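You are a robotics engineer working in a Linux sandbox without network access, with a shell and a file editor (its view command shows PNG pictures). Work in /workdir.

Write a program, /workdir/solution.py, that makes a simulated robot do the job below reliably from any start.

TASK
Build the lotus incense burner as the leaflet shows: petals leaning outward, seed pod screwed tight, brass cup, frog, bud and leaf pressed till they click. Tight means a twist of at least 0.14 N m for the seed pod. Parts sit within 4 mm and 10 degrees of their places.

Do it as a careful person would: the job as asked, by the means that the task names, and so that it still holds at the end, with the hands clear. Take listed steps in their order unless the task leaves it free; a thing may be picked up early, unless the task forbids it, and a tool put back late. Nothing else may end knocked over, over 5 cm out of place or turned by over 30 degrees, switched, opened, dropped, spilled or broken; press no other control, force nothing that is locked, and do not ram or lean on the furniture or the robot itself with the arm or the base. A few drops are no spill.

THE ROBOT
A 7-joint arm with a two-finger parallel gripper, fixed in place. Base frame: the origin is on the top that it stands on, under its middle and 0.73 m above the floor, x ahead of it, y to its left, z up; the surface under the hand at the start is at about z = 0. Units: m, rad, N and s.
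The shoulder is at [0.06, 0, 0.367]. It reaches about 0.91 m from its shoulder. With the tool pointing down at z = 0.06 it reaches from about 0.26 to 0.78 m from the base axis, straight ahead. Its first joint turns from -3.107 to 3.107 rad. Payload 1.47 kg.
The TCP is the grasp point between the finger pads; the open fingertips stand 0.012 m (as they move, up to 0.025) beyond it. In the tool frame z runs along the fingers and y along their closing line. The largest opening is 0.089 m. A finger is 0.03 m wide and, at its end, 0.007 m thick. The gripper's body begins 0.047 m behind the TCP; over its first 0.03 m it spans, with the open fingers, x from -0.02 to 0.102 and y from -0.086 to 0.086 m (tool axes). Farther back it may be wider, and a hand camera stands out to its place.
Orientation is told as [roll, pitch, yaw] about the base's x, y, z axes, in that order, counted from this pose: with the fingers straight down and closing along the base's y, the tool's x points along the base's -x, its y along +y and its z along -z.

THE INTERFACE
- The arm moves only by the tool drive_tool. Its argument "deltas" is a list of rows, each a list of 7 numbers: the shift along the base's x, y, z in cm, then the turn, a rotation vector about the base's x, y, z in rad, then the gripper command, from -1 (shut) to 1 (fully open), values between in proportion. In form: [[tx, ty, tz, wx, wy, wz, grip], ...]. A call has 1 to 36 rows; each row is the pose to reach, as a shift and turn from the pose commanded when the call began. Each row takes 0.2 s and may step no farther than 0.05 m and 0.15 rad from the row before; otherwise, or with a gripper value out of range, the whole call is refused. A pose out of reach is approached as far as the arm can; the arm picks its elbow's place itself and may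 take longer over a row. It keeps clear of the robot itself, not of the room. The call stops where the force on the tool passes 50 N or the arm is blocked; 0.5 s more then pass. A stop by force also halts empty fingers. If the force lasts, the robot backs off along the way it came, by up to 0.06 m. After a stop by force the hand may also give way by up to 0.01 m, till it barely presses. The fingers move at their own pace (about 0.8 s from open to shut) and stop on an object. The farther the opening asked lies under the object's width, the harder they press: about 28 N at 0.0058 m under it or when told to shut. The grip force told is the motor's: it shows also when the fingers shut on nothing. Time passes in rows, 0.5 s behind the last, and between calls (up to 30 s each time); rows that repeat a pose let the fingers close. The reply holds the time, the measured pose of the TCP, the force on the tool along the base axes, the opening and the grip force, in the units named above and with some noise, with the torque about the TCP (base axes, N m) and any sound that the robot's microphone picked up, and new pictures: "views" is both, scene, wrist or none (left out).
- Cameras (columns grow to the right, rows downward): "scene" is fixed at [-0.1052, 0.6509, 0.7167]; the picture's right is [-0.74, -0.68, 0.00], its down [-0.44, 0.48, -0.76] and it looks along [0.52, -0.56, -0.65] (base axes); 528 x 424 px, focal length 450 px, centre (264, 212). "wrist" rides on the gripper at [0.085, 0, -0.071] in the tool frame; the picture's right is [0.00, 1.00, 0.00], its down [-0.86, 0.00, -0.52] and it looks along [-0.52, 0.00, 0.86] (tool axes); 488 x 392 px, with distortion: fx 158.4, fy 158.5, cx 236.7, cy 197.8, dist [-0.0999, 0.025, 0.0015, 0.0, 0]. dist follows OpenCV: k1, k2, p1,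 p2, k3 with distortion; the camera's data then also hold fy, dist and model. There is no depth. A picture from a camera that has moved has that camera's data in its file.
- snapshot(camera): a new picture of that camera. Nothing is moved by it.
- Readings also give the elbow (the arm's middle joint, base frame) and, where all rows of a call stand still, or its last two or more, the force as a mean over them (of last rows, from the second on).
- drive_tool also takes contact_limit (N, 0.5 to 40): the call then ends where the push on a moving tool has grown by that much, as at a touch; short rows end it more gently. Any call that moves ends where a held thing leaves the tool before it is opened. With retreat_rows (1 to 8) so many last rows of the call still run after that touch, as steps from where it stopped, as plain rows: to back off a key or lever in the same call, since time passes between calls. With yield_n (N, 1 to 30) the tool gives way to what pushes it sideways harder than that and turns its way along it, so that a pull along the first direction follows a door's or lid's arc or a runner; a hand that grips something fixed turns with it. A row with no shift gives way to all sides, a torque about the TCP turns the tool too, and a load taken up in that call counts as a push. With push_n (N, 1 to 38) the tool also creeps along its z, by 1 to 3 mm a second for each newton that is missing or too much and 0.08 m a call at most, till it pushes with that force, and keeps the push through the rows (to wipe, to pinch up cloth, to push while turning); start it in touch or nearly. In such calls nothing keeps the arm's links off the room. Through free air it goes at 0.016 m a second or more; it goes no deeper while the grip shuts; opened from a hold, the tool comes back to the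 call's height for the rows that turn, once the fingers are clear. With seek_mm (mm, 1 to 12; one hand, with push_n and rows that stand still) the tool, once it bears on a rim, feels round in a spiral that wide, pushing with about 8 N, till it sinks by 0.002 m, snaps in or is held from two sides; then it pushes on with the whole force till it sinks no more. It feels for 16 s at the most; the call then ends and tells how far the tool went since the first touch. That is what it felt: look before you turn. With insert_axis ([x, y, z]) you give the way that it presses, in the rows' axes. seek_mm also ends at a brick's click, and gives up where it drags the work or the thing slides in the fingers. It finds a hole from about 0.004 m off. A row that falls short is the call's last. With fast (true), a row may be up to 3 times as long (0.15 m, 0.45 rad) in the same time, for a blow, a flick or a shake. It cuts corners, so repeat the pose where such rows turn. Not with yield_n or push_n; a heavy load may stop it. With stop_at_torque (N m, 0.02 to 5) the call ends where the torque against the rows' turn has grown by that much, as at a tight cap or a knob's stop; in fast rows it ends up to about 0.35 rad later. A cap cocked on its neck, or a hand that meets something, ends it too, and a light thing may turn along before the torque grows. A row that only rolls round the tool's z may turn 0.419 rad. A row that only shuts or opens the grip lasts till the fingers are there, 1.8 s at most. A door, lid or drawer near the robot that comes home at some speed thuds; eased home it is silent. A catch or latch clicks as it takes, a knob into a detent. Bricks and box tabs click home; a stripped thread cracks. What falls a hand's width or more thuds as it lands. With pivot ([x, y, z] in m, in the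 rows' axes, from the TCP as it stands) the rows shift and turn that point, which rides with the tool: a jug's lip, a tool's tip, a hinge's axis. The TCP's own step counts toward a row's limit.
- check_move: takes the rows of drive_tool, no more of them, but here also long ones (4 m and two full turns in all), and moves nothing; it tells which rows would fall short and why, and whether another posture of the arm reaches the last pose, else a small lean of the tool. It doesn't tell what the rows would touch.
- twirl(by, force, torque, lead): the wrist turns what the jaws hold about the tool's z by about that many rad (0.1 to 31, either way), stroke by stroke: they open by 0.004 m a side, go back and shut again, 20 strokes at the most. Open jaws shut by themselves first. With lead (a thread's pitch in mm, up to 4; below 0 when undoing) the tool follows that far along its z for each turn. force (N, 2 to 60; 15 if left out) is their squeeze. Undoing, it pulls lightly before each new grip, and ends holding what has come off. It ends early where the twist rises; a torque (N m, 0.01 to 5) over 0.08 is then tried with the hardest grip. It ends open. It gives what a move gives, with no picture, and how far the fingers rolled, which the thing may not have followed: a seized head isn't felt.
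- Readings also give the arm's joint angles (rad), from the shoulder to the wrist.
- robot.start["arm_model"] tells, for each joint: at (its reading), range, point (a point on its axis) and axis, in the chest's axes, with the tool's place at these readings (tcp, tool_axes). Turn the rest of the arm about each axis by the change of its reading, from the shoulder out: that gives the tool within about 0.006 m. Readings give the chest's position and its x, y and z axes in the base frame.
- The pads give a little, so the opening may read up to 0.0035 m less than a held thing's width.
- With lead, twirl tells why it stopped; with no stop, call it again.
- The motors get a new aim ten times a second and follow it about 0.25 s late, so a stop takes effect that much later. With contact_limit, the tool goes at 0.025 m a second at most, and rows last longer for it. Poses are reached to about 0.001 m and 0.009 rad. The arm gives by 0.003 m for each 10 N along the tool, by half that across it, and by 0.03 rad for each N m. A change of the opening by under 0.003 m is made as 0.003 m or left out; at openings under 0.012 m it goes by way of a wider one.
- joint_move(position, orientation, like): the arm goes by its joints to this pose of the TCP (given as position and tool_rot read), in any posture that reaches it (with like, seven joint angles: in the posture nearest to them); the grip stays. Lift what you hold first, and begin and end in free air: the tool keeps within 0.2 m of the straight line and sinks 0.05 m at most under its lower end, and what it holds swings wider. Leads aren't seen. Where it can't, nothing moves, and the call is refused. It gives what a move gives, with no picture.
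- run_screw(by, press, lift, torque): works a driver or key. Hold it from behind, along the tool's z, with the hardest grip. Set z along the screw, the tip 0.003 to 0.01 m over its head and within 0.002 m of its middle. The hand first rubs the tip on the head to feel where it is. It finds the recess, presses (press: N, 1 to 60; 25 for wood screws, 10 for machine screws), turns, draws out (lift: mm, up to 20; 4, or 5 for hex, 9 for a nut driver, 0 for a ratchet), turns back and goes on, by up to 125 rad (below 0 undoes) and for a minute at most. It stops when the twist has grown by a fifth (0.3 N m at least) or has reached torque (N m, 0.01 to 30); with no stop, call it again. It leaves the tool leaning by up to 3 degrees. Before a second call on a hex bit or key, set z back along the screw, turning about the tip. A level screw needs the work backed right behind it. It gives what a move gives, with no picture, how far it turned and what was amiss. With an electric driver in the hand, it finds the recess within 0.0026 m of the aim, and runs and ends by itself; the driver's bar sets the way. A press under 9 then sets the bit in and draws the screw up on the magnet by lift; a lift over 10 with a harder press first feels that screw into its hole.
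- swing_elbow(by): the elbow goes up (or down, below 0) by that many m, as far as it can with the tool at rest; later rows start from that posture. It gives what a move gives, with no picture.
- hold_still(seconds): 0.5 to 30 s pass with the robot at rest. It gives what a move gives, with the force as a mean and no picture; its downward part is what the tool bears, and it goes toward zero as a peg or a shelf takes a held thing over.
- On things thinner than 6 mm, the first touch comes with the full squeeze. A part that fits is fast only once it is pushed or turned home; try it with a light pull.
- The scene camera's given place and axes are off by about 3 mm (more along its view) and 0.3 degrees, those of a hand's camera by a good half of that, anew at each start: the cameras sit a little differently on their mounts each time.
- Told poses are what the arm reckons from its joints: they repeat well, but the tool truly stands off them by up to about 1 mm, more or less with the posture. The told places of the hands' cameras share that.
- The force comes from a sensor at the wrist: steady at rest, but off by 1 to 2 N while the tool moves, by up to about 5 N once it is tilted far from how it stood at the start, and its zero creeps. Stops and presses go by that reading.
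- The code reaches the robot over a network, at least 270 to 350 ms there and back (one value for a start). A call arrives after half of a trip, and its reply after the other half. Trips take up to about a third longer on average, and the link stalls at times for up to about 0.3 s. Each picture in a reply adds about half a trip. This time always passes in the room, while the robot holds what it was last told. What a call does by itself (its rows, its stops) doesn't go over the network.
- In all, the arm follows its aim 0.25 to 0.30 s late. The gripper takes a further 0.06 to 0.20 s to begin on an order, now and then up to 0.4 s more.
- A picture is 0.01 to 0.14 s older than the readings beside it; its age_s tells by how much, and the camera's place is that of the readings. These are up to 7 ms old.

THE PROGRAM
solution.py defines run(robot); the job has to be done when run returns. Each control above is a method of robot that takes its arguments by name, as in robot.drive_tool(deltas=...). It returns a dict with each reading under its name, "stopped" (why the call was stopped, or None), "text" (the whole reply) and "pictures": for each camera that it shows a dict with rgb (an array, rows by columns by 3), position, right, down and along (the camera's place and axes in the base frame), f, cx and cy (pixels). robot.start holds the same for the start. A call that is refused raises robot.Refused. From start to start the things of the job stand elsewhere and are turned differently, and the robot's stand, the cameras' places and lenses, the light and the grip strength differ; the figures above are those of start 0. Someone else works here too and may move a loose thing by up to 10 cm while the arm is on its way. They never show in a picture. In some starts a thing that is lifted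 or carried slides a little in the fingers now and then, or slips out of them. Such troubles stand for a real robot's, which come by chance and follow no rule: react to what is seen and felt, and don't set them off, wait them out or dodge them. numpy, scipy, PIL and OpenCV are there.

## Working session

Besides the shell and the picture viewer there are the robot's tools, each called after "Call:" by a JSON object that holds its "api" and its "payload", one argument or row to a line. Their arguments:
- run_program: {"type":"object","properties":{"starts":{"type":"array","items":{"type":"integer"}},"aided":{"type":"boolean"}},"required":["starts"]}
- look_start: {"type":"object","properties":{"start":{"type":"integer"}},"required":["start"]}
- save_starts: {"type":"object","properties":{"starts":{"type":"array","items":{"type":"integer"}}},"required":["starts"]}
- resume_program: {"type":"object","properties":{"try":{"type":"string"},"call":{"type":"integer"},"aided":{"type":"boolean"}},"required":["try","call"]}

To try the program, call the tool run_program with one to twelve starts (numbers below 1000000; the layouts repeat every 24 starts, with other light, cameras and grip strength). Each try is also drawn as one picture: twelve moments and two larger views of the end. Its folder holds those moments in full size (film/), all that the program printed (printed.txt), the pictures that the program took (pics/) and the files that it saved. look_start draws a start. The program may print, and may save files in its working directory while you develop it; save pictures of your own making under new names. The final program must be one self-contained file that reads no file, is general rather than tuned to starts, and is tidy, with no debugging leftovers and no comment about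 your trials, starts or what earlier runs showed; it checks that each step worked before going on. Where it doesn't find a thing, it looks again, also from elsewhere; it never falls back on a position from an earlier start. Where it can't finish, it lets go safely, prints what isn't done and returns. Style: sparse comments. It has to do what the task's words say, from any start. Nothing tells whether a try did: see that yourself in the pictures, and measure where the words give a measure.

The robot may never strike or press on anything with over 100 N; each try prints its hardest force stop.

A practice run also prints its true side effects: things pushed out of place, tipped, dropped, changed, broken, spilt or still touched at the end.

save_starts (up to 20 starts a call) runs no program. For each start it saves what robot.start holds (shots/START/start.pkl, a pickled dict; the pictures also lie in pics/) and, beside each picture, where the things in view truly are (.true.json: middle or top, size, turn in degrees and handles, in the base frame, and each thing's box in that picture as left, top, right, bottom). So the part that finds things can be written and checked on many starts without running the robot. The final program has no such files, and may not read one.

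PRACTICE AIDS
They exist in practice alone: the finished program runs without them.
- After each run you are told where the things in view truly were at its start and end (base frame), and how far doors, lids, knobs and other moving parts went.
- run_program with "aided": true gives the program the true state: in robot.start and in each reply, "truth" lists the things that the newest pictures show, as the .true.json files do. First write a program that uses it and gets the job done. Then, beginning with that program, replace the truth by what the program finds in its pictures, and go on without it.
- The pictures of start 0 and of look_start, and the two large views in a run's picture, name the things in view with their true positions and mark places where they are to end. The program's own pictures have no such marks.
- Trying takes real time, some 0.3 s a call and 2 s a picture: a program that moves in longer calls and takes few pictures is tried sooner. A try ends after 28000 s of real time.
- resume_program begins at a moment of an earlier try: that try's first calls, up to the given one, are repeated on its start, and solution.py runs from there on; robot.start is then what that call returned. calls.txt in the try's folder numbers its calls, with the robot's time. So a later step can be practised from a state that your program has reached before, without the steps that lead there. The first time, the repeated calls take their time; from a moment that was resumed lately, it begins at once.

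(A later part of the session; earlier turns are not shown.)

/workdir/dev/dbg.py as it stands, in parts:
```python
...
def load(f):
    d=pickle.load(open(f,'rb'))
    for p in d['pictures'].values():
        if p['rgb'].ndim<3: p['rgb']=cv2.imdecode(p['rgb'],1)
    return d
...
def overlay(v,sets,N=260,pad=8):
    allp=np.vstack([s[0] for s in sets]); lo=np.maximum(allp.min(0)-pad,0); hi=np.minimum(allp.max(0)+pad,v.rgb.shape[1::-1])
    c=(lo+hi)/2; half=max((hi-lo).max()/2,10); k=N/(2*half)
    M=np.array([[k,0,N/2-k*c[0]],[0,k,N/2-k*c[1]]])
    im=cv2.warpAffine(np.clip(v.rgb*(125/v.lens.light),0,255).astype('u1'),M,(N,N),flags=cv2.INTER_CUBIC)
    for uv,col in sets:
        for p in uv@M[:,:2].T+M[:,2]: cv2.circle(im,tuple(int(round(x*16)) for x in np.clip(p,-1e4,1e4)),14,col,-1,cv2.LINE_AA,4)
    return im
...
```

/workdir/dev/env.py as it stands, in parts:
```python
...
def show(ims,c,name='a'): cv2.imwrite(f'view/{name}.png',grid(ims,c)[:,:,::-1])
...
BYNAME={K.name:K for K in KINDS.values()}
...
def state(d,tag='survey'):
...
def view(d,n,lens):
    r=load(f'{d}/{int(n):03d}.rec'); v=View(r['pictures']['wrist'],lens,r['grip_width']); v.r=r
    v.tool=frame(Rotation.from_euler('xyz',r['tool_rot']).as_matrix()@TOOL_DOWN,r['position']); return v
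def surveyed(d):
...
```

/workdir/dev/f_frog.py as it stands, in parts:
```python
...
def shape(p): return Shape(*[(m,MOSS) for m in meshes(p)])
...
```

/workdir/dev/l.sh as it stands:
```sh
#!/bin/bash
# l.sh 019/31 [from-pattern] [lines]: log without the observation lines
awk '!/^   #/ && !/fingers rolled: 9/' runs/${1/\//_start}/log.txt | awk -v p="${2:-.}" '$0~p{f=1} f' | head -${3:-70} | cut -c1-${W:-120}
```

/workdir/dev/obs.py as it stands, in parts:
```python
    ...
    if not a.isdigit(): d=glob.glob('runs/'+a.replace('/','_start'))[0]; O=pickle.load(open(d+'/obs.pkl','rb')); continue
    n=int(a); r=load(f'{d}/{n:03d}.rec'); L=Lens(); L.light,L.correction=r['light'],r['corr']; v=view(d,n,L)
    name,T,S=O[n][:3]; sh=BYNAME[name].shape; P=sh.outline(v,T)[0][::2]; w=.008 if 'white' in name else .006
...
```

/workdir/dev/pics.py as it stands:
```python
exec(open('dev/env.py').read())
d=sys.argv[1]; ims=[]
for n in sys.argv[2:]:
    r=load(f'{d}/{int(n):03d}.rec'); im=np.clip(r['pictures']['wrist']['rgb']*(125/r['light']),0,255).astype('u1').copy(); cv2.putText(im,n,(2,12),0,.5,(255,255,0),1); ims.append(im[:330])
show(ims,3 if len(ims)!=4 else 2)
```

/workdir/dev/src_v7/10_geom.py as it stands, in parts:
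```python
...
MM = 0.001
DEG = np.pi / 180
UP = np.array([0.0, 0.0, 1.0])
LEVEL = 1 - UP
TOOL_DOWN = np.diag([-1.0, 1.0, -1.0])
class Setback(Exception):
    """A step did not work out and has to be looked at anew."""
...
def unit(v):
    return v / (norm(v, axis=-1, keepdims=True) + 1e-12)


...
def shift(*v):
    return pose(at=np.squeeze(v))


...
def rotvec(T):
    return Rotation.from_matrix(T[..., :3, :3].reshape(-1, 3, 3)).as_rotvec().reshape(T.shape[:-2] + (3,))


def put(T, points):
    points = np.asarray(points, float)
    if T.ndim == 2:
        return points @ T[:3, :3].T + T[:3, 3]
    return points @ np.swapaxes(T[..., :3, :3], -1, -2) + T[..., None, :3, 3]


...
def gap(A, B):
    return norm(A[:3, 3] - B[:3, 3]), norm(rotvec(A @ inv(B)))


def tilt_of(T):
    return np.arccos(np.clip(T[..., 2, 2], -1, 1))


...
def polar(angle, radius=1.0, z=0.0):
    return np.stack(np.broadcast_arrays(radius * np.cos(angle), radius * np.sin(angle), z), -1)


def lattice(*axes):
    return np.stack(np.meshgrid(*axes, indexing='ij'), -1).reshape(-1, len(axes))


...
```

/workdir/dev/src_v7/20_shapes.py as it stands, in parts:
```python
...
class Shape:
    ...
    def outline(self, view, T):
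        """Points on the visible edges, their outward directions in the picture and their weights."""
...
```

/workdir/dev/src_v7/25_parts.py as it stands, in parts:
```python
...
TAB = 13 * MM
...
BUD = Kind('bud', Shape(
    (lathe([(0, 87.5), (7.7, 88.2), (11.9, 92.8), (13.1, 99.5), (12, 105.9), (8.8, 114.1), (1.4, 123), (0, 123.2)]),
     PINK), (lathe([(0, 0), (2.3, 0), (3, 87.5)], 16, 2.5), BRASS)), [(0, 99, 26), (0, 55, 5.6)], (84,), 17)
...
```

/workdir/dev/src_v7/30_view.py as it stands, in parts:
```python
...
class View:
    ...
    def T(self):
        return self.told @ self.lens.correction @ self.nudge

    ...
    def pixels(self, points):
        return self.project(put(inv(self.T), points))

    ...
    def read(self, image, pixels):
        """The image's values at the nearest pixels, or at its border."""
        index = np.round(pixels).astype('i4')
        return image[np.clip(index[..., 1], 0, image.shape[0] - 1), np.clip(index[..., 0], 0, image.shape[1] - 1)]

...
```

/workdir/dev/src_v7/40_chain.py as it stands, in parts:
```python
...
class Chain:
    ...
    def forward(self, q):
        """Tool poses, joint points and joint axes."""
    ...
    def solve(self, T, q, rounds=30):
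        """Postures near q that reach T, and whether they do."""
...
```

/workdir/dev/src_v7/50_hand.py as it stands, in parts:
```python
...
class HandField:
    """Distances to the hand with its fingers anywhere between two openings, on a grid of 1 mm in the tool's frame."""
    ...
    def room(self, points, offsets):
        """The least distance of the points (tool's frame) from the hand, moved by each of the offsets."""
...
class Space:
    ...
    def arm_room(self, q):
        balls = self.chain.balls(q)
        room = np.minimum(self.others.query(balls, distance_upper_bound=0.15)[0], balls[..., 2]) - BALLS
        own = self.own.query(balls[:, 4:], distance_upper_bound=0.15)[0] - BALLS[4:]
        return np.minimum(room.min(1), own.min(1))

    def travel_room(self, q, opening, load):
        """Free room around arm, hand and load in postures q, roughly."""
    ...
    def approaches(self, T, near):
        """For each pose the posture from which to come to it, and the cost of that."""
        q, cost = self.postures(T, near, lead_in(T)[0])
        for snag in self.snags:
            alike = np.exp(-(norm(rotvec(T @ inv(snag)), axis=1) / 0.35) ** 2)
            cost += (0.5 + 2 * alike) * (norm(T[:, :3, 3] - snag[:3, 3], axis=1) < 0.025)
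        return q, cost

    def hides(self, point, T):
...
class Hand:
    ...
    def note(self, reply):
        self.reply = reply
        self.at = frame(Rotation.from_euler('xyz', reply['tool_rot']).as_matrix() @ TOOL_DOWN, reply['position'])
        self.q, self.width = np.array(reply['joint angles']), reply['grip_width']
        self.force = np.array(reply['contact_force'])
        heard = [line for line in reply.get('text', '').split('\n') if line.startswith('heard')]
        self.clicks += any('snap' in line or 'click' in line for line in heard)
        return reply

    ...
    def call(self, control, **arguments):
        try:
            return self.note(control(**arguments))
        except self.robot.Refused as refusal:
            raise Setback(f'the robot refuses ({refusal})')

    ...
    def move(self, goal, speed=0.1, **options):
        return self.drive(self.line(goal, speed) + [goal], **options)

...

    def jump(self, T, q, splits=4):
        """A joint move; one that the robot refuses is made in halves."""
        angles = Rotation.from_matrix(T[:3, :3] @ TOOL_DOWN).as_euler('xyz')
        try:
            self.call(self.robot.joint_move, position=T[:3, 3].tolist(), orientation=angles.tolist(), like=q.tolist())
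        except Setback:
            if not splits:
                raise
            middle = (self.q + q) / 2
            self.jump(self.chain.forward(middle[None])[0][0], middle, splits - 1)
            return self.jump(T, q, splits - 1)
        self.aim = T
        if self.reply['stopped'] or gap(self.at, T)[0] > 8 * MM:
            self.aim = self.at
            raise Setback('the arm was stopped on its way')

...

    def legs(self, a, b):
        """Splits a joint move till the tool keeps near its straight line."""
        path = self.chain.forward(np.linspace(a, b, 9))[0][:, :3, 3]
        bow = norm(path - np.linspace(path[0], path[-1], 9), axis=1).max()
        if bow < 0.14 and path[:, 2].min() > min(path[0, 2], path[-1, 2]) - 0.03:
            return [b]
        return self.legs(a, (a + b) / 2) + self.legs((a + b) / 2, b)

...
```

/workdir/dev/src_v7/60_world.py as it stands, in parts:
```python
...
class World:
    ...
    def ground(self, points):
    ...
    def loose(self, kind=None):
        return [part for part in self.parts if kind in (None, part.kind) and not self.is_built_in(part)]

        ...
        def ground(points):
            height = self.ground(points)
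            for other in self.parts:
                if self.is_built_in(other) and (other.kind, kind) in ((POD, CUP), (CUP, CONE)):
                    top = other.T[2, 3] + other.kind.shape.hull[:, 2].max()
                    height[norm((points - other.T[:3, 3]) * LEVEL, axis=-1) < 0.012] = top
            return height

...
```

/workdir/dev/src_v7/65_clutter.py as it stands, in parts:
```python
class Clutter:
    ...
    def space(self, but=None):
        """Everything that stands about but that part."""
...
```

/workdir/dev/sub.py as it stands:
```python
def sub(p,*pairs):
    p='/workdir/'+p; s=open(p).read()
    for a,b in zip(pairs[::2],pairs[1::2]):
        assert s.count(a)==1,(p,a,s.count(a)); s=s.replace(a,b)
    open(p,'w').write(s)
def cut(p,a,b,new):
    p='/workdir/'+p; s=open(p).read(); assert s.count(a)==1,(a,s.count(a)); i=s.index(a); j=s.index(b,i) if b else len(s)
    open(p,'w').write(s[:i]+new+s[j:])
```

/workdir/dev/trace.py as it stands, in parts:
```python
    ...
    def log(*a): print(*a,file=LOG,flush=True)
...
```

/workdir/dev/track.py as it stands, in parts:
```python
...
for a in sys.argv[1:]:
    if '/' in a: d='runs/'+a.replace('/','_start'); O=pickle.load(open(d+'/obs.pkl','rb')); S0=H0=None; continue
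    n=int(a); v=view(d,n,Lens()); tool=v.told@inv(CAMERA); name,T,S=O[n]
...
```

```bash
cd /workdir; export OMP_NUM_THREADS=1; python dev/near.py 030/76 148 149 155 2>&1 | tail -5; python dev/pics.py runs/030_start76 146 149 506 509 | tail -2; grep -n "has moved" -B3 runs/030_start75/log.txt | cut -c1-110 | head -30
```

```text
148 [0.4, -0.9, 0.0] [0.15, 0.12, -0.04] 
149 [0.7, -0.8, 0.2] [0.11, 0.14, -0.02] 
155 [0.6, -1.1, 0.1] [0.11, 0.11, -0.03] 
232-  plan 9.9 rack 177,-252,20 t0 y-0 lean 3 72 pad -4,0,20  out 18s
233-#281 c621 t1501 pink petal 228,-166,23 t112 y55 m0.83 v2
234-  plan 11.7 spot 220,-228,68 t130 y60 lean 44 74 pad 10,-0,21 tab in 16s
235:! #283 c630 advance the pink petal has moved
--
238-  plan 9.9 rack 177,-252,20 t0 y-0 lean 3 72 pad -4,0,20  out 17s
239-#290 c647 t1590 pink petal 229,-166,24 t112 y55 m0.82 v2
240-  plan 14.0 spot 220,-228,68 t130 y60 lean 44 74 pad 10,-0,21 tab in 19s
241:! #292 c656 advance the pink petal has moved
--
460-#550 c1261 t3097 white petal 306,258,23 t131 y-31 m0.79 v2
461-  plan 10.5 spot 88,419,57 t120 y-20 lean 37 72 pad 11,-0,20 tab in 18s
462-  confirm #550 0.5,0.4,1.8
463:! #552 c1268 advance the white petal has moved
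464-#555 c1274 t3144 white petal 306,258,24 t133 y-30 m0.82 v2
465-  plan 12.7 spot 88,419,57 t120 y-20 lean 35 72 pad 10,-0,20 tab in 17s
466:! #557 c1281 advance the white petal has moved
467-#560 c1287 t3189 white petal 306,259,24 t133 y-31 m0.85 v2
468-  plan 15.1 spot 88,419,57 t120 y-20 lean 35 72 pad 10,-0,20 tab in 18s
469:! #562 c1294 advance the white petal has moved
470-#565 c1300 t3236 white petal 306,259,24 t133 y-30 m0.83 v2
471-  plan 17.0 spot 88,419,57 t120 y-20 lean 41 66 pad 11,-0,21 tab in 20s
472:! #567 c1309 advance the white petal has moved
```

View /workdir/view/a.png

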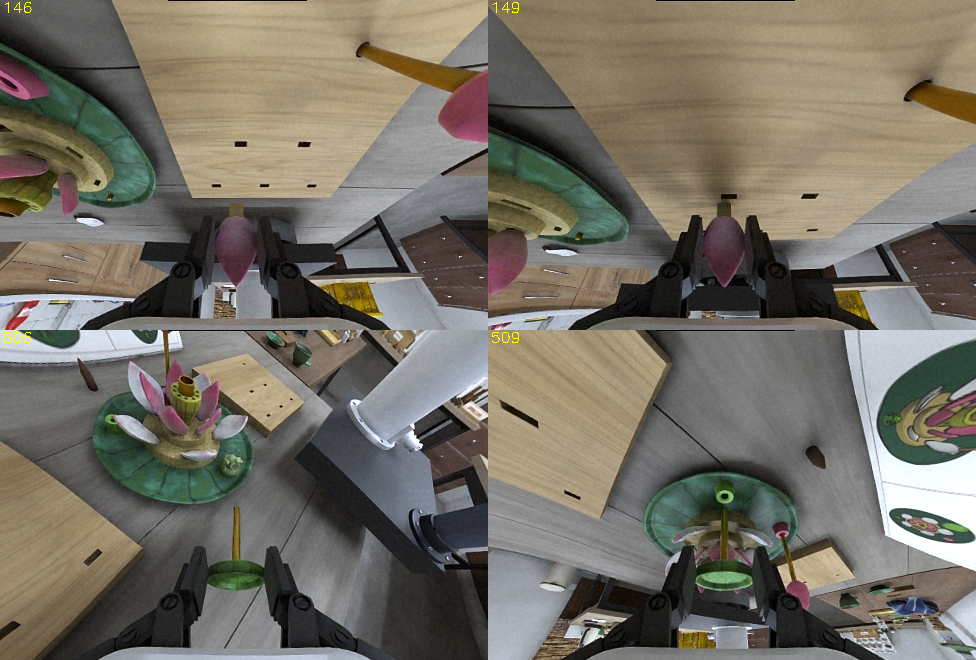

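```bash
cd /workdir; export OMP_NUM_THREADS=1; python - <<'E'
exec(open('dev/env.py').read())
d='runs/030_start76'
for n in (147,148,149,151,155):
    r=load(f'{d}/{n:03d}.rec'); print(n,r['stopped'],r['position'],r['joint angles'],r['torque'])
W,K=state(d,'142'); v=view(d,149,W.lens); sp=K.space()
q=np.array([v.r['joint angles']]); print('arm',sp.arm_room(q))
f=HandField(.034,.037)
for p in W.parts:
    r=f.room(put(inv(v.tool),put(p.T,p.kind.shape.points)),np.zeros((1,3)))[0]
    if r<.019: print(p.kind.name,p.heart,r,tilt_of(p.T))
print('rough',f.room(put(inv(v.tool),sp.rough),np.zeros((1,3))))
c=put(v.tool,f.corners); print((c[:,2]-W.ground(c)).min())
for p in W.parts:
    if p.kind is BUD: print(put(inv(v.tool),put(p.T,[(0,0,.1),(0,0,.123)]))*1000)
E
python dev/pics.py runs/030_start75 281 282 283 550 551 552 | tail -2
```

```text
147 None [0.3099, 0.0489, 0.0849] [0.166, 0.19, -0.012, 2.648, 0.103, 0.717, 0.072] [0.15, 0.12, -0.05]
148 stopped in row 6: the force on the tool changed by as much as was asked; the commanded pose now lies on the row's line, as far along as the tool got [0.3112, 0.0482, 0.0663] [0.166, 0.258, -0.009, 2.642, 0.105, 0.646, 0.061] [0.15, 0.12, -0.04]
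149 stopped in row 2: the force on the tool changed by as much as was asked; the commanded pose now lies on the row's line, as far along as the tool got [0.3113, 0.048, 0.0663] [0.166, 0.258, -0.01, 2.642, 0.103, 0.646, 0.061] [0.11, 0.14, -0.02]
151 stopped in row 2: the force on the tool changed by as much as was asked; the commanded pose now lies on the row's line, as far along as the tool got [0.3113, 0.0467, 0.066] [0.164, 0.257, -0.01, 2.644, 0.098, 0.646, 0.056] [0.14, 0.15, -0.04]
155 stopped in row 2: the force on the tool changed by as much as was asked; the commanded pose now lies on the row's line, as far along as the tool got [0.3127, 0.0449, 0.066] [0.157, 0.255, -0.012, 2.646, 0.106, 0.639, 0.047] [0.11, 0.11, -0.03]
arm [0.05]
rough [0.02]
0.017619209260212893
[[ 46.17  89.16 -59.7 ]
 [ 37.48  89.55 -80.99]]
```

View /workdir/view/a.png

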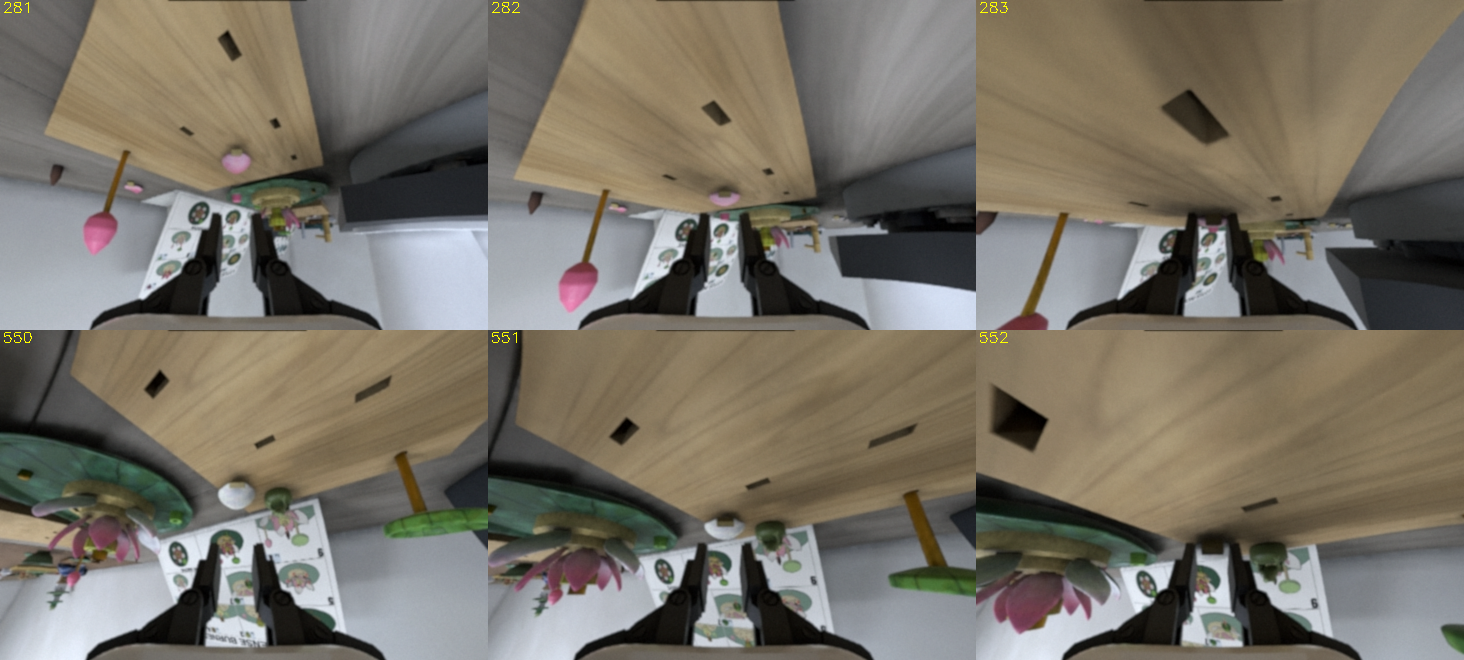

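```bash
cd /workdir; export OMP_NUM_THREADS=1
cat dev/ins.py; python dev/ins.py 030 'petal|pi|wh' | awk 'length>110' | cut -c1-330 | head -30
```

```text
import sys,re,glob,numpy as np
# ins.py RUN [kind] : one line per insertion
rows=[]
for f in sorted(glob.glob(f'/workdir/runs/{sys.argv[1]}_start*/log.txt')):
    s=f.split('start')[1].split('/')[0]; kind=None; cur=None
    for l in open(f):
        m=re.match(r'#\d+ c\d+ t\d+ ([a-z ]+) -?\d',l)
        if m: kind=m[1]
        m=re.match(r'  (re)?plan (\S+) (\w+) \S+ t\d+ y(\S+) lean \S+ (\d+) pad (\S+) (tab)? ?(\w+)',l)
        if m: cur=dict(s=s,kind=kind,where=m[3],y=m[4],lean=m[5],pad=m[6],io=m[8],obs=[],end='',cost=m[2]); rows.append(cur)
        m=re.match(r'   #(\d+) h(\S+) (\S+) r (\S+) s(\d+) f(\d+) F (\S+) ?(L\d+)?',l)
        if m and cur: cur['obs'].append((int(m[1]),float(m[2]),np.array(m[7].split(','),float),m[8],int(m[5]),int(m[6]),m[3]))
        if cur and not cur['end'] and l.startswith(('TICK','!','#')): cur['end']=l[:4] if l[0]!='!' else l.split('advance')[-1].strip()[-22:]
for r in sorted(rows,key=lambda r:(r['kind'],r['where'],r['io'])):
    o=r['obs']
    if len(o)<3 or r['where']=='spot' or (len(sys.argv)>2 and not re.search(sys.argv[2],r['kind']+' '+r['where'])): continue
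    lat=max(np.hypot(*(x[2]-o[0][2])[:2]) for x in o); hs=[x[1] for x in o if x[3]=='L3']
    print(r['s'],f"#{o[0][0]}",r['kind'][:5],r['where'][0],r['io'],'l'+r['lean'],r['pad'],f"n{len(o)} F{lat:.0f} s{np.median([x[4] for x in o]):.0f} f{np.median([x[5] for x in o]):.0f} h",' '.join(f'{h:.0f}' for h in hs[:10]),'>',o[-1][1],o[-1][6],r['end'].strip()[:22] if r['end'][0]!='#' else '')
75 #105 pink  d in l16 3,-0,17 n37 F4 s78 f92 h 10 10 12 12 10 12 12 12 10 12 > 16.2 2.2,-0.3 k petal does not go in
75 #143 pink  d in l11 4,0,18 n35 F3 s84 f91 h 12 10 10 12 10 12 12 12 12 11 > 10.7 1.6,0.2 pink petal slipped out
76 #146 pink  r in l24 -11,-0,19 n23 F1 s89 f75 h 17 17 17 16 16 16 16 16 16 15 > 17.2 1.3,0.4 k petal does not go in
72 #175 white d in l6 0,0,13 n27 F2 s59 f86 h 14 13 12 12 14 12 14 12 13 14 > 16.1 1.9,0.8 e petal does not go in
```

```bash
cd /workdir; export OMP_NUM_THREADS=1; python dev/ins.py 030 'petal' | awk '{n=substr($8,2)+0} n>6' | cut -c1-150; python dev/ins.py 030 'petal' | wc -l; sed -n '/#175 /,/#190 /p' runs/030_start72/log.txt | cut -c1-80; sed -n '/#105 /,/#114 /p' runs/030_start75/log.txt | cut -c1-80
```

```text
75 #105 pink  d in l16 3,-0,17 n37 F4 s78 f92 h 10 10 12 12 10 12 12 12 10 12 > 16.2 2.2,-0.3 k petal does not go in
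75 #143 pink  d in l11 4,0,18 n35 F3 s84 f91 h 12 10 10 12 10 12 12 12 12 11 > 10.7 1.6,0.2 pink petal slipped out
77 #76 pink  d in l24 11,-0,14 n9 F1 s77 f88 h 13 13 10 > 0.5 0.8,-0.3 TICK
72 #137 pink  d out l12 -11,0,19 n7 F2 s65 f86 h 11 > 0.8 0.9,0.7 TICK
75 #54 pink  d out l18 -4,0,17 n7 F1 s60 f84 h 11 > 1.1 -0.5,0.9 TICK
73 #123 pink  r in l24 -11,0,20 n7 F1 s82 f96 h 6 > 0.6 0.3,-0.0 
74 #167 pink  r in l6 -11,0,17 n7 F0 s91 f92 h 11 > 0.5 0.7,-0.2 
75 #230 pink  r in l32 -12,-0,23 n10 F2 s74 f86 h 12 11 > 8.3 1.0,0.2 pink petal slipped out
75 #312 pink  r in l24 -11,-0,20 n29 F1 s70 f92 h 12 12 12 12 12 12 12 12 12 10 > 0.4 1.7,-0.7 
76 #146 pink  r in l24 -11,-0,19 n23 F1 s89 f75 h 17 17 17 16 16 16 16 16 16 15 > 17.2 1.3,0.4 k petal does not go in
76 #228 pink  r in l18 -11,0,19 n31 F2 s83 f90 h 14 14 12 12 14 12 13 11 13 11 > 1.2 2.0,-0.3 
75 #88 pink  r out l78 -11,0,21 n9 F1 s87 f94 h 12 4 > 1.6 0.5,-0.6 
76 #185 pink  r out l66 -8,-0,20 n15 F2 s84 f76 h 8 7 5 > 5.0 -1.6,-0.2 
72 #175 white d in l6 0,0,13 n27 F2 s59 f86 h 14 13 12 12 14 12 14 12 13 14 > 16.1 1.9,0.8 e petal does not go in
72 #203 white d in l3 -0,1,13 n45 F4 s71 f87 h 11 11 11 11 10 12 10 9 11 9 > 0.9 10.9,0.8 
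72 #271 white d in l6 0,0,16 n28 F5 s83 f88 h 9 11 9 6 7 > 1.3 4.7,-0.3 tal 249,10,27 t0 y-146
72 #366 white d in l6 -0,0,16 n10 F4 s74 f87 h 10 > 0.2 4.6,-1.7 
73 #219 white d in l12 -0,0,13 n7 F0 s81 f84 h 13 1 > 0.8 0.4,-0.4 TICK
75 #412 white d in l6 0,0,16 n8 F3 s60 f84 h 11 > 1.0 -0.2,-0.8 TICK
75 #481 white d in l6 -0,0,13 n9 F2 s69 f88 h 11 > 2.9 0.7,-0.2 TICK
72 #330 white d out l6 -7,-0,13 n16 F1 s73 f0 h 14 13 15 15 15 3 > 3.1 0.6,0.9 TICK
75 #467 white d out l15 -3,0,19 n7 F2 s31 f80 h 10 > 1.7 -1.8,0.4 
72 #308 white r in l36 10,0,19 n15 F1 s88 f87 h 14 14 15 15 15 2 > 2.2 -1.7,-1.2 
75 #427 white r out l42 4,0,18 n8 F0 s74 f90 h 11 1 > 1.0 0.7,-0.0 
75 #583 white r out l48 0,0,16 n7 F1 s79 f92 h 12 > 0.8 0.7,0.3 
113
   #175 h79.1 -0.8,-1.6 r -1.0,1.4,2.2 s64 f90 F 1,-1,-0 
   #176 h34.5 0.1,0.7 r -0.1,-0.2,-0.1 s66 f84 F 1,-1,0 
   #177 h16.8 -0.5,-0.9 r -0.5,0.5,0.3 s64 f86 F 1,-0,0 
   #178 h14.2 0.3,-0.4 r -0.0,0.4,-0.1 s63 f86 F 1,-0,0 L3
   #179 h16.1 0.3,-0.3 r -0.0,0.4,-0.1 s62 f85 F 0,-1,-0 
   #180 h12.6 -0.9,-0.3 r -0.1,-0.1,-0.1 s58 f87 F 1,-1,0 L3
   #181 h16.1 0.0,0.2 r -0.1,-0.2,-0.1 s59 f86 F 1,-0,0 
   #182 h12.2 -1.0,-1.1 r -0.2,0.1,-0.0 s58 f85 F 1,-0,0 L3
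   #183 h11.8 -0.8,-1.0 r 0.1,-0.0,0.1 s54 f87 F -0,1,2 L5
   #184 h16.3 -0.7,0.3 r 0.1,-0.1,0.1 s59 f86 F 1,-0,-0 
   #185 h12.3 -0.7,-0.2 r 0.1,-0.1,0.1 s55 f85 F 1,-0,0 L3
   #186 h16.1 -0.7,0.2 r 0.1,-0.1,0.1 s60 f87 F 0,-1,0 
   #187 h13.9 1.7,-0.6 r 0.1,-0.1,0.1 s56 f84 F 0,-0,1 L3
   #188 h15.8 1.9,-0.2 r 0.0,-0.4,0.2 s53 f86 F 0,-0,0 
   #189 h12.2 -1.0,-0.6 r 0.1,0.3,0.1 s54 f86 F 0,-0,0 L3
   #190 h12.3 -1.0,-0.4 r 0.1,0.3,0.1 s52 f86 F 0,-0,1 L5
   #105 h80.7 0.4,0.2 r 0.5,-0.9,-0.2 s76 f95 F 0,-0,-0 
   #106 h34.5 -0.3,-0.2 r -0.1,1.0,0.3 s75 f94 F -0,-0,0 
   #107 h16.6 -1.1,-0.7 r -0.2,0.4,0.2 s92 f93 F -0,-0,0 
   #108 h9.8 0.7,-0.4 r -0.3,-1.2,-0.3 s79 f92 F -0,-0,1 L3
   #109 h9.8 0.7,-0.5 r -0.3,-1.2,-0.3 s78 f92 F -0,-0,1 L5
   #110 h9.7 1.3,-0.6 r -0.4,0.3,-1.4 s74 f92 F -2,-3,4 L9
   #111 h13.7 -0.5,0.8 r 0.2,0.8,-1.4 s85 f93 F -0,-0,0 
   #112 h10.0 1.3,-0.3 r 0.1,-0.8,0.2 s77 f93 F 0,-1,0 L3
   #113 h10.0 1.4,-0.3 r 0.0,-1.0,0.2 s79 f92 F 0,-1,0 L5
   #114 h9.8 1.4,-0.5 r -0.4,-1.0,-1.1 s75 f90 F -0,-0,1 L9
```

```bash
cd /workdir; export OMP_NUM_THREADS=1; grep -h -A1 "slipped out" runs/0{2,3}*/log.txt | grep -v "^--" | cut -c1-70 | paste - - | head -20; grep -c "slid in" runs/0{25,30}*/log.txt | tr '\n' ' '; dev/l.sh 030/72 '#36[0-9]' 40 | cut -c1-100
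```

```text
! #76 c203 advance the pink petal slipped out	  found #79 228,-166,23 t113 y57 m0.80
! #178 c369 advance the pink petal slipped out	  found #181 295,3,14 t112 y-11 m0.75
! #240 c518 advance the pink petal slipped out	  found #243 172,-256,23 t112 y19 m0.83
runs/025_start48/log.txt:1 runs/025_start49/log.txt:0 runs/025_start50/log.txt:0 runs/025_start51/log.txt:0 runs/025_start52/log.txt:0 runs/025_start53/log.txt:0 runs/030_start72/log.txt:0 runs/030_start73/log.txt:0 runs/030_start74/log.txt:0 runs/030_start75/log.txt:2 runs/030_start76/log.txt:0 runs/030_start77/log.txt:1   seated #361 s0.92 m0.96/0.96 0.6,0.2,-0.2 r 0.3,-0.3,-0.2
#362 c767 t1680 white petal 228,369,19 t0 y-0 m0.96 v2
  plan -0.3 dish 249,10,26 t0 y-146 lean 6 6 pad -0,0,16  in 0s
  held #365 w45.2 s0.88 -0.7,0.4,15.8 0,4,0
  seated #376 s0.31 m0.42/0.96 -0.2,0.3,0.5 r -3.7,-2.7,5.6
  seated #378 s0.32 m0.31/0.70 -0.1,-0.2,8.6 r 3.2,-0.3,3.2
  seated #378 s0.32 m0.31/0.76 -0.3,0.1,8.8 r 2.8,-0.0,2.1
#379 c805 t1765 white petal 251,-6,37 t61 y-177 m0.70 v2
! no plan 1s
#381 c810 t1780 white petal 549,392,10 t51 y175 m0.92 v2
  plan 6.4 spot 278,337,32 t52 y160 lean 15 15 pad -10,0,20  in 4s
  held #384 w45.5 s0.85 -9.8,0.4,19.6 -1,1,0
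#390 c838 t1839 white petal 278,338,30 t51 y160 m0.90 v2
  plan 1.7 dish 249,11,27 t0 y-146 lean 57 6 pad -4,0,20  in 0s
  held #393 w45.5 s0.77 -4.8,1.3,20.2 -0,1,1
! #394 c859 advance the place is out of reach
  replan 1.0 dish 302,79,27 t0 y70 lean None 5 pad -4,1,21  in 3s
  seated #401 s0.98 m0.69/0.90 0.5,-0.3,2.0 r 0.2,1.7,0.3
TICK white petal #401 c876 t1922
  seated #403 s0.28 m0.27/0.64 -0.8,-0.1,2.2 r 3.2,-5.4,0.5
  seated #403 s0.37 m0.34/0.84 -0.3,-0.0,10.8 r -1.6,-6.1,1.3
#404 c881 t1930 white petal 250,-7,39 t60 y-150 m0.75 v2
! no plan 1s
! drag 39,-39,0
! #405 c889 advance the white petal has moved
  seated #407 s0.30 m0.30/0.83 -1.1,-0.2,1.5 r 1.7,-2.1,0.6
  seated #407 s0.39 m0.28/0.62 -0.5,-0.0,8.1 r 3.4,-2.4,9.3
#408 c896 t1965 white petal 236,-30,11 t1 y115 m0.60 v2
  seated #409 s0.27 m0.32/0.66 -0.2,-0.3,-1.6 r 5.4,-0.7,1.1
  seated #409 s0.24 m0.18/0.69 1.0,-0.5,12.6 r -2.5,0.3,-2.6
#410 c901 t1975 white petal 233,-29,11 t2 y110 m0.66 v2
! no plan 0s
  seated #411 s0.21 m0.28/0.54 -0.2,0.2,-2.5 r 0.4,4.2,0.7
  seated #411 s0.25 m0.19/0.74 -0.1,-0.3,10.5 r -1.9,5.4,1.2
#412 c906 t1987 white petal 252,-9,33 t60 y180 m0.68 v2
! no plan 1s
  seated #413 s0.19 m0.15/0.70 0.3,-0.2,7.3 r -0.7,2.0,-1.6
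  seated #413 s0.23 m0.23/0.62 -0.2,-0.3,4.8 r 0.8,2.3,-4.9
#414 c910 t1999 white petal 250,-8,34 t59 y-168 m0.70 v2
! no plan 1s
```

```bash
cd /workdir; export OMP_NUM_THREADS=1; python - <<'E'
exec(open('dev/env.py').read())
ims=[]
for d,tag,ns in (('runs/030_start72','379',(377,378)),('runs/030_start72','414',(413,)),('runs/030_start75','184',(182,183)),('runs/030_start77','end',())):
    if not ns: continue
    W,K=state(d,tag)
    for n in ns:
        v=view(d,n,W.lens); c=v.pixels(put(W.dish.T,polar(np.arange(12)*.52,.12,.02)))
        sets=[(c,(0,0,255))]+[(v.pixels(put(p.T,p.kind.shape.outline(v,p.T)[0][::2])),(255,0,0)) for p in W.loose() if norm(p.heart-W.dish.T[:3,3])<.13]
        ims.append(overlay(v,sets,380,0))
show(ims,3)
E
```

```text
(no output)
```

View /workdir/view/a.png

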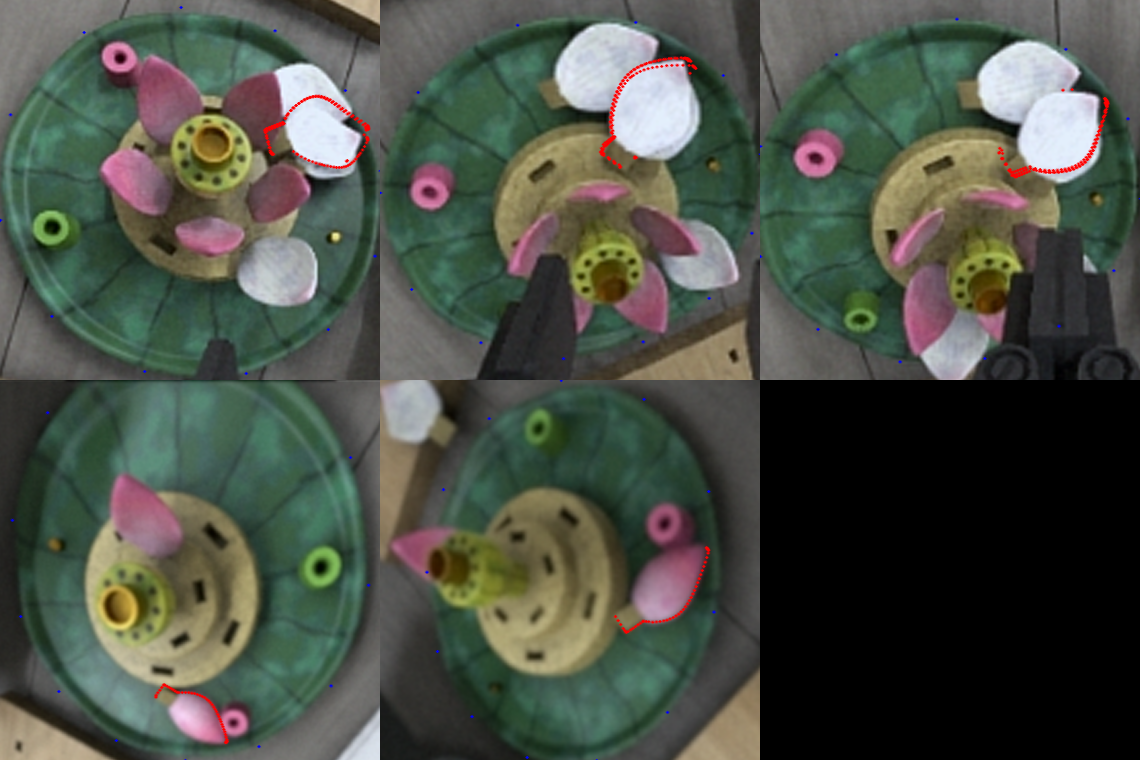

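```bash
cd /workdir; export OMP_NUM_THREADS=1; cat > dev/t_bias.py <<'E'
exec(open('dev/env.py').read()); import re
rows={}
for d in sorted(glob.glob(f'runs/{sys.argv[1]}_start*')):
    O=pickle.load(open(d+'/obs.pkl','rb')); L=open(d+'/log.txt').read().split('\n'); where=None
    for i,l in enumerate(L):
        m=re.match(r'  (re)?plan \S+ (\w+)',l)
        if m: where=m[2]
        m=re.match(r'   #(\d+) h(\S+)',l)
        if m and where!='spot' and not L[i+1].startswith(('   #','!','    ')) :
            n=int(m[1]); name,T,S=O[n]; K=BYNAME[name]; R=inv(S)@T; low=put(R,(0,0,0) if K.spins else (0,0,-TAB))
            r=load(f'{d}/{n:03d}.rec'); eye=put(inv(S),np.array(r['pictures']['wrist']['position'])); u=unit(put(R,K.hold*.5)-eye)
            if norm(low[:2])<.004: rows.setdefault((name[:5],where),[]).append([*low[:2]*1000,R[2,3]*1000,*rotvec(R)/DEG,*u])
for k,v in rows.items():
    v=np.array(v); u=v[:,6:]; f=unit(u*LEVEL); fw=(v[:,:2]*f[:,:2]).sum(1); sd=np.cross(f[:,:2],v[:,:2]); t=norm(u[:,:2],axis=1)/-u[:,2]
    print(k,len(v),'fw %.1f %.1f'%(fw.mean(),fw.std()),'side %.1f %.1f'%(sd.mean(),sd.std()),'h %.1f %.1f'%(v[:,2].mean(),v[:,2].std()),'x %.1f'%v[:,0].mean(),'corr %.2f'%np.corrcoef(fw,v[:,2]*t)[0,1],'tan %.1f'%t.mean(),'rot',v[:,3:6].mean(0).round(1),v[:,3:6].std(0).round(1))
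E
python dev/t_bias.py 030 2>/dev/null; grep -h "refuses" runs/030*/log.txt | cut -d' ' -f4- | cut -c1-220 | sort | uniq -c
```

```text
('seed ', 'dish') 6 fw 0.4 0.3 side -0.1 0.1 h 4.5 0.2 x -0.4 corr -0.30 tan 1.1 rot [0.1 0.5 3.8] [  0.8   0.7 118.9]
('brass', 'dish') 6 fw -0.1 0.3 side 0.2 0.1 h 0.6 0.4 x 0.1 corr -0.49 tan 1.2 rot [-0.4 -1.1 -0.3] [  0.5   2.8 131.3]
('pink ', 'dish') 30 fw 0.2 0.5 side 0.0 0.4 h 0.8 0.4 x -0.1 corr -0.58 tan 1.3 rot [-0.  0. -0.] [0.2 0.4 0.3]
('pink ', 'rack') 27 fw 0.3 0.7 side -0.2 0.3 h 1.1 0.9 x 0.2 corr -0.31 tan 1.2 rot [-0.  -0.5 -0.1] [0.3 0.7 0.6]
('white', 'rack') 19 fw -0.1 0.6 side -0.0 0.4 h 0.9 0.8 x 0.0 corr -0.71 tan 0.6 rot [-0.   0.1 -0.1] [0.2 0.7 0.6]
('white', 'dish') 28 fw 0.4 0.7 side -0.2 0.3 h 0.9 1.0 x 0.3 corr -0.01 tan 0.7 rot [-0.1 -0.  -0.1] [0.4 1.  0.6]
('frog', 'dish') 3 fw -0.1 1.0 side 0.5 1.2 h 0.8 0.4 x -0.2 corr 0.90 tan 0.6 rot [-0.1  0.3  0.2] [0.3 0.5 0.1]
('bud', 'dish') 4 fw -1.0 0.4 side 0.2 0.3 h -0.1 2.5 x 0.6 corr 0.12 tan 1.2 rot [-0.1 -0.  64.4] [ 0.2  0.4 84.1]
('leaf', 'dish') 3 fw -2.0 0.8 side -0.2 0.2 h 1.1 0.5 x 1.6 corr 0.69 tan 1.4 rot [ 0.6 -0.7 20.7] [  0.6   0.7 123.2]
('incen', 'dish') 2 fw 1.0 1.0 side -0.1 0.5 h 0.8 0.4 x 1.1 corr -1.00 tan 0.7 rot [  0.2  -0.1 -20.5] [ 0.3  0.3 19.7]
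     21 advance the robot refuses (it found no way there; nothing moved)
```

```bash
cd /workdir; grep -h "refuses" runs/030_start7[2-7]/log.txt | cut -d' ' -f2,3 | tr '\n' ' '; echo; grep -n "refuses" runs/030_start7[2-7]/log.txt | cut -c1-42 | awk -F: '{print $1}' | uniq -c; n=$(grep -m1 refuses runs/030_start73/log.txt | cut -d' ' -f3 | tr -d c); sed -n "$((n-3)),$((n+12))p" runs/030_start73/calls.txt | cut -c1-200; grep -h "no free way" -B2 runs/030_start7[356]/log.txt | cut -c1-110
```

```text
#307 c787 #308 c793 #309 c798 #352 c930 #353 c935 #229 c602 #251 c670 #325 c866 #326 c873 #410 c940 #441 c1014 #442 c1017 #443 c1018 #444 c1019 #446 c1021 #621 c1461 #622 c1465 #623 c1468 #624 c1469 #625 c1470 #626 c1474 
      5 runs/030_start73/log.txt
      4 runs/030_start74/log.txt
     12 runs/030_start75/log.txt
784 1776.1 s joint_move
785 1777.9 s joint_move
786 1779.3 s joint_move
787 1780.9 s drive_tool
788 1783.9 s drive_tool
789 1785.0 s drive_tool
790 1788.9 s joint_move
791 1790.6 s joint_move
792 1792.0 s joint_move
793 1793.6 s drive_tool
794 1796.7 s drive_tool
795 1797.8 s drive_tool
796 1801.6 s joint_move
797 1803.4 s joint_move
798 1805.3 s drive_tool
799 1808.7 s drive_tool
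  plan 3.9 dish 259,-105,27 t0 y175 lean 57 6 pad -7,0,18  in 2s
  held #234 w45.1 s0.83 -7.2,0.5,17.2 0,1,-0
! #234 c593 advance no free way for the arm
--
! #339 c899 advance the dish or rack is not where it was
  replan 6.9 dish 240,-52,12 t0 y139 lean None 7 pad -11,0,22  out 0s
! #340 c900 advance no free way for the arm
  replan 9.4 dish 240,-52,12 t0 y139 lean None 7 pad -11,0,21  out 29s
! #341 c901 advance no free way for the arm
  replan 11.9 dish 240,-52,12 t0 y139 lean None 7 pad -11,0,21  out 27s
! #342 c902 advance no free way for the arm
--
  plan 9.6 rack 178,-255,20 t0 y0 lean 3 72 pad 0,0,20  out 19s
  held #359 w33.5 s0.81 0.1,0.5,20.4 0,1,0
! #359 c799 advance no free way for the arm
  replan 8.6 rack 247,-152,20 t0 y-180 lean None 72 pad 0,0,20  out 10s
! #360 c802 advance no free way for the arm
--
  held #385 w43.6 s0.82 3.9,-0.2,14.4 0,1,-2
  replan 5.9 spot 450,-150,13 t40 y-80 lean None 13 pad 4,-0,14  out 4s
! #386 c864 advance no free way for the arm
--
! #444 c1019 advance the robot refuses (it found no way there; nothing moved)
  replan 2.8 dish 311,69,27 t0 y2 lean None 19 pad -11,-0,17  out 2s
! #445 c1020 advance no free way for the arm
--
  confirm #337 -0.2,-0.9,-0.4
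  held #340 w45.1 s0.78 -9.7,-0.1,16.8 0,-1,-0
! #340 c776 advance no free way for the arm
```

```bash
cd /workdir; export OMP_NUM_THREADS=1; cat dev/sub.py; python - <<'E'
exec(open('dev/sub.py').read())
# ---- hand: refusals, routes, snags
cut('src/50_hand.py','    def jump(self','    def legs(self','''    def jump(self, T, q, splits=3):
        """A joint move; one that the robot refuses is made in halves, and at last as a straight move."""
        angles = Rotation.from_matrix(T[:3, :3] @ TOOL_DOWN).as_euler('xyz')
        try:
            self.call(self.robot.joint_move, position=T[:3, 3].tolist(), orientation=angles.tolist(), like=q.tolist())
            self.aim = T
        except Setback:
            far, turn = gap(self.at, T)
            if far > 0.04 or turn > 0.4 or np.abs(q - self.q).max() > 0.5:
                if not splits:
                    raise
                middle = (self.q + q) / 2
                self.jump(self.chain.forward(middle[None])[0][0], middle, splits - 1)
                return self.jump(T, q, splits - 1)
            self.move(T, 0.05)
        if self.reply['stopped'] or gap(self.at, T)[0] > 0.025:
            self.aim = self.at
            raise Setback('the arm was stopped on its way')

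    def route(self, goal, space):
        """Postures that lead to the goal through free air."""
        start, ends = self.q, space.travel_room(np.array([self.q, goal]), self.opening, self.load)

        def is_free(route, room):
            q = np.vstack([np.linspace(a, b, int(np.abs(b - a).max() / 0.05) + 3) for a, b in zip(route, route[1:])])
            away = np.stack([np.abs(q - end).max(1) for end in (start, goal)], 1)
            needed = np.minimum((ends - 4 * MM + 1.5 * room * away).min(1), room)
            return (space.travel_room(q, self.opening, self.load) >= needed).all()

        def raised(q, by, inward=2):
            T = self.chain.forward(q[None])[0]
            out = T[0, :3, 3] * LEVEL - self.chain.foot
            return self.chain.solve(shift(by * UP + inward * by * (0.4 * unit(out) - out)) @ T, q[None])[0][0]

        ways = [[]] + [[raised((start + goal) / 2, h)] for h in (0.06, 0.15)]
        ways += [[raised(start, h, inward), raised(goal, h, inward)] for inward, h in lattice((0, 2), (0.08, 0.16, 0.26))]
        for room in (0.04, 0.025):
            for way in ways:
                if is_free([start, *way, goal], room):
                    return [start, *way, goal]
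        for room, tries in ((0.025, 150), (0.014, 500)):
            route = self.grow_route(start, goal, partial(is_free, room=room), tries)
            if route:
                return route
        raise Setback('no free way for the arm')

    def grow_route(self, start, goal, is_free, tries):
        """Grows random ways from both ends till two of them can be joined, and cuts the corners."""
        trees, low, high = ([[start]], [[goal]]), self.chain.low + 0.15, self.chain.high - 0.15
        for k in range(tries):
            own, other = trees[k % 2], trees[1 - k % 2]
            target = start + self.random.uniform(-0.1, 1.1) * (goal - start) + self.random.normal(0, 0.5, 7)
            way = min(own, key=lambda way: norm(way[-1] - target))
            q = np.clip(way[-1] + self.random.uniform(0.2, 0.9) * unit(target - way[-1]), low, high)
            if is_free([way[-1], q]):
                own.append(way + [q])
                rest = min(other, key=lambda way: norm(way[-1] - q))
                if is_free([q, rest[-1]]):
                    stops, route = (own[-1] + rest[::-1])[::-1 if k % 2 else 1], [start]
                    while len(stops) > 1:
                        stops = stops[max(i for i in range(1, len(stops)) if i == 1 or is_free([stops[0], stops[i]])):]
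                        route.append(stops[0])
                    return route
        return None

''')
sub('src/50_hand.py','''        for snag in self.snags:
            alike = np.exp(-(norm(rotvec(T @ inv(snag)), axis=1) / 0.35) ** 2)
            cost += (0.5 + 2 * alike) * (norm(T[:, :3, 3] - snag[:3, 3], axis=1) < 0.025)
        return q, cost
''','''        trouble = 0.0
        for snag in self.snags:
            alike = np.exp(-(norm(rotvec(T @ inv(snag)), axis=1) / 0.35) ** 2)
            trouble += (0.3 + 2.2 * alike) * (norm(T[:, :3, 3] - snag[:3, 3], axis=1) < 0.025)
        return q, cost + 7 * np.tanh(trouble / 7) + 5 * np.maximum(q[:, 3] - 2.8, 0)
''')
E
head -22 src/10_geom.py; grep -n "^def \|^class " src/10_geom.py src/20_shapes.py | cut -d: -f3- | tr '\n' ' '
```

```text
def sub(p,*pairs):
    p='/workdir/'+p; s=open(p).read()
    for a,b in zip(pairs[::2],pairs[1::2]):
        assert s.count(a)==1,(p,a,s.count(a)); s=s.replace(a,b)
    open(p,'w').write(s)
def cut(p,a,b,new):
    p='/workdir/'+p; s=open(p).read(); assert s.count(a)==1,(a,s.count(a)); i=s.index(a); j=s.index(b,i) if b else len(s)
    open(p,'w').write(s[:i]+new+s[j:])
"""Builds the lotus incense burner in the leaflet's order, guided by the wrist camera and by touch."""
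from contextlib import suppress
from copy import copy

import cv2
import numpy as np
from numpy.linalg import inv, norm
from scipy import ndimage
from scipy.interpolate import CubicSpline
from scipy.spatial import ConvexHull, cKDTree
from scipy.spatial.transform import Rotation

MM = 0.001
DEG = np.pi / 180
UP = np.array([0.0, 0.0, 1.0])
LEVEL = 1 - UP
TOOL_DOWN = np.diag([-1.0, 1.0, -1.0])


class Setback(Exception):
    """A step did not work out and has to be looked at anew."""

class Setback(Exception): def unit(v): def pose(turn=(0, 0, 0), at=(0, 0, 0)): def frame(axes, at): def shift(*v): def yawed(angle): def pitched(angle): def rotvec(T): def put(T, points): def about(point, turn): def between(A, B, share): def gap(A, B): def tilt_of(T): def heading(v): def polar(angle, radius=1.0, z=0.0): def lattice(*axes): def thinned(points, step): def lathe(profile, sides=32, step=2.0, at=(0, 0)): def slab(thick, wide, low, high, counts=(3, 7, 7), bevel=0.4): def egg(centre, radii, pitch=0.0): def blade(lean, length, bow, half_width, hollow, thick): def spots(faces, count): class Shape: 
```

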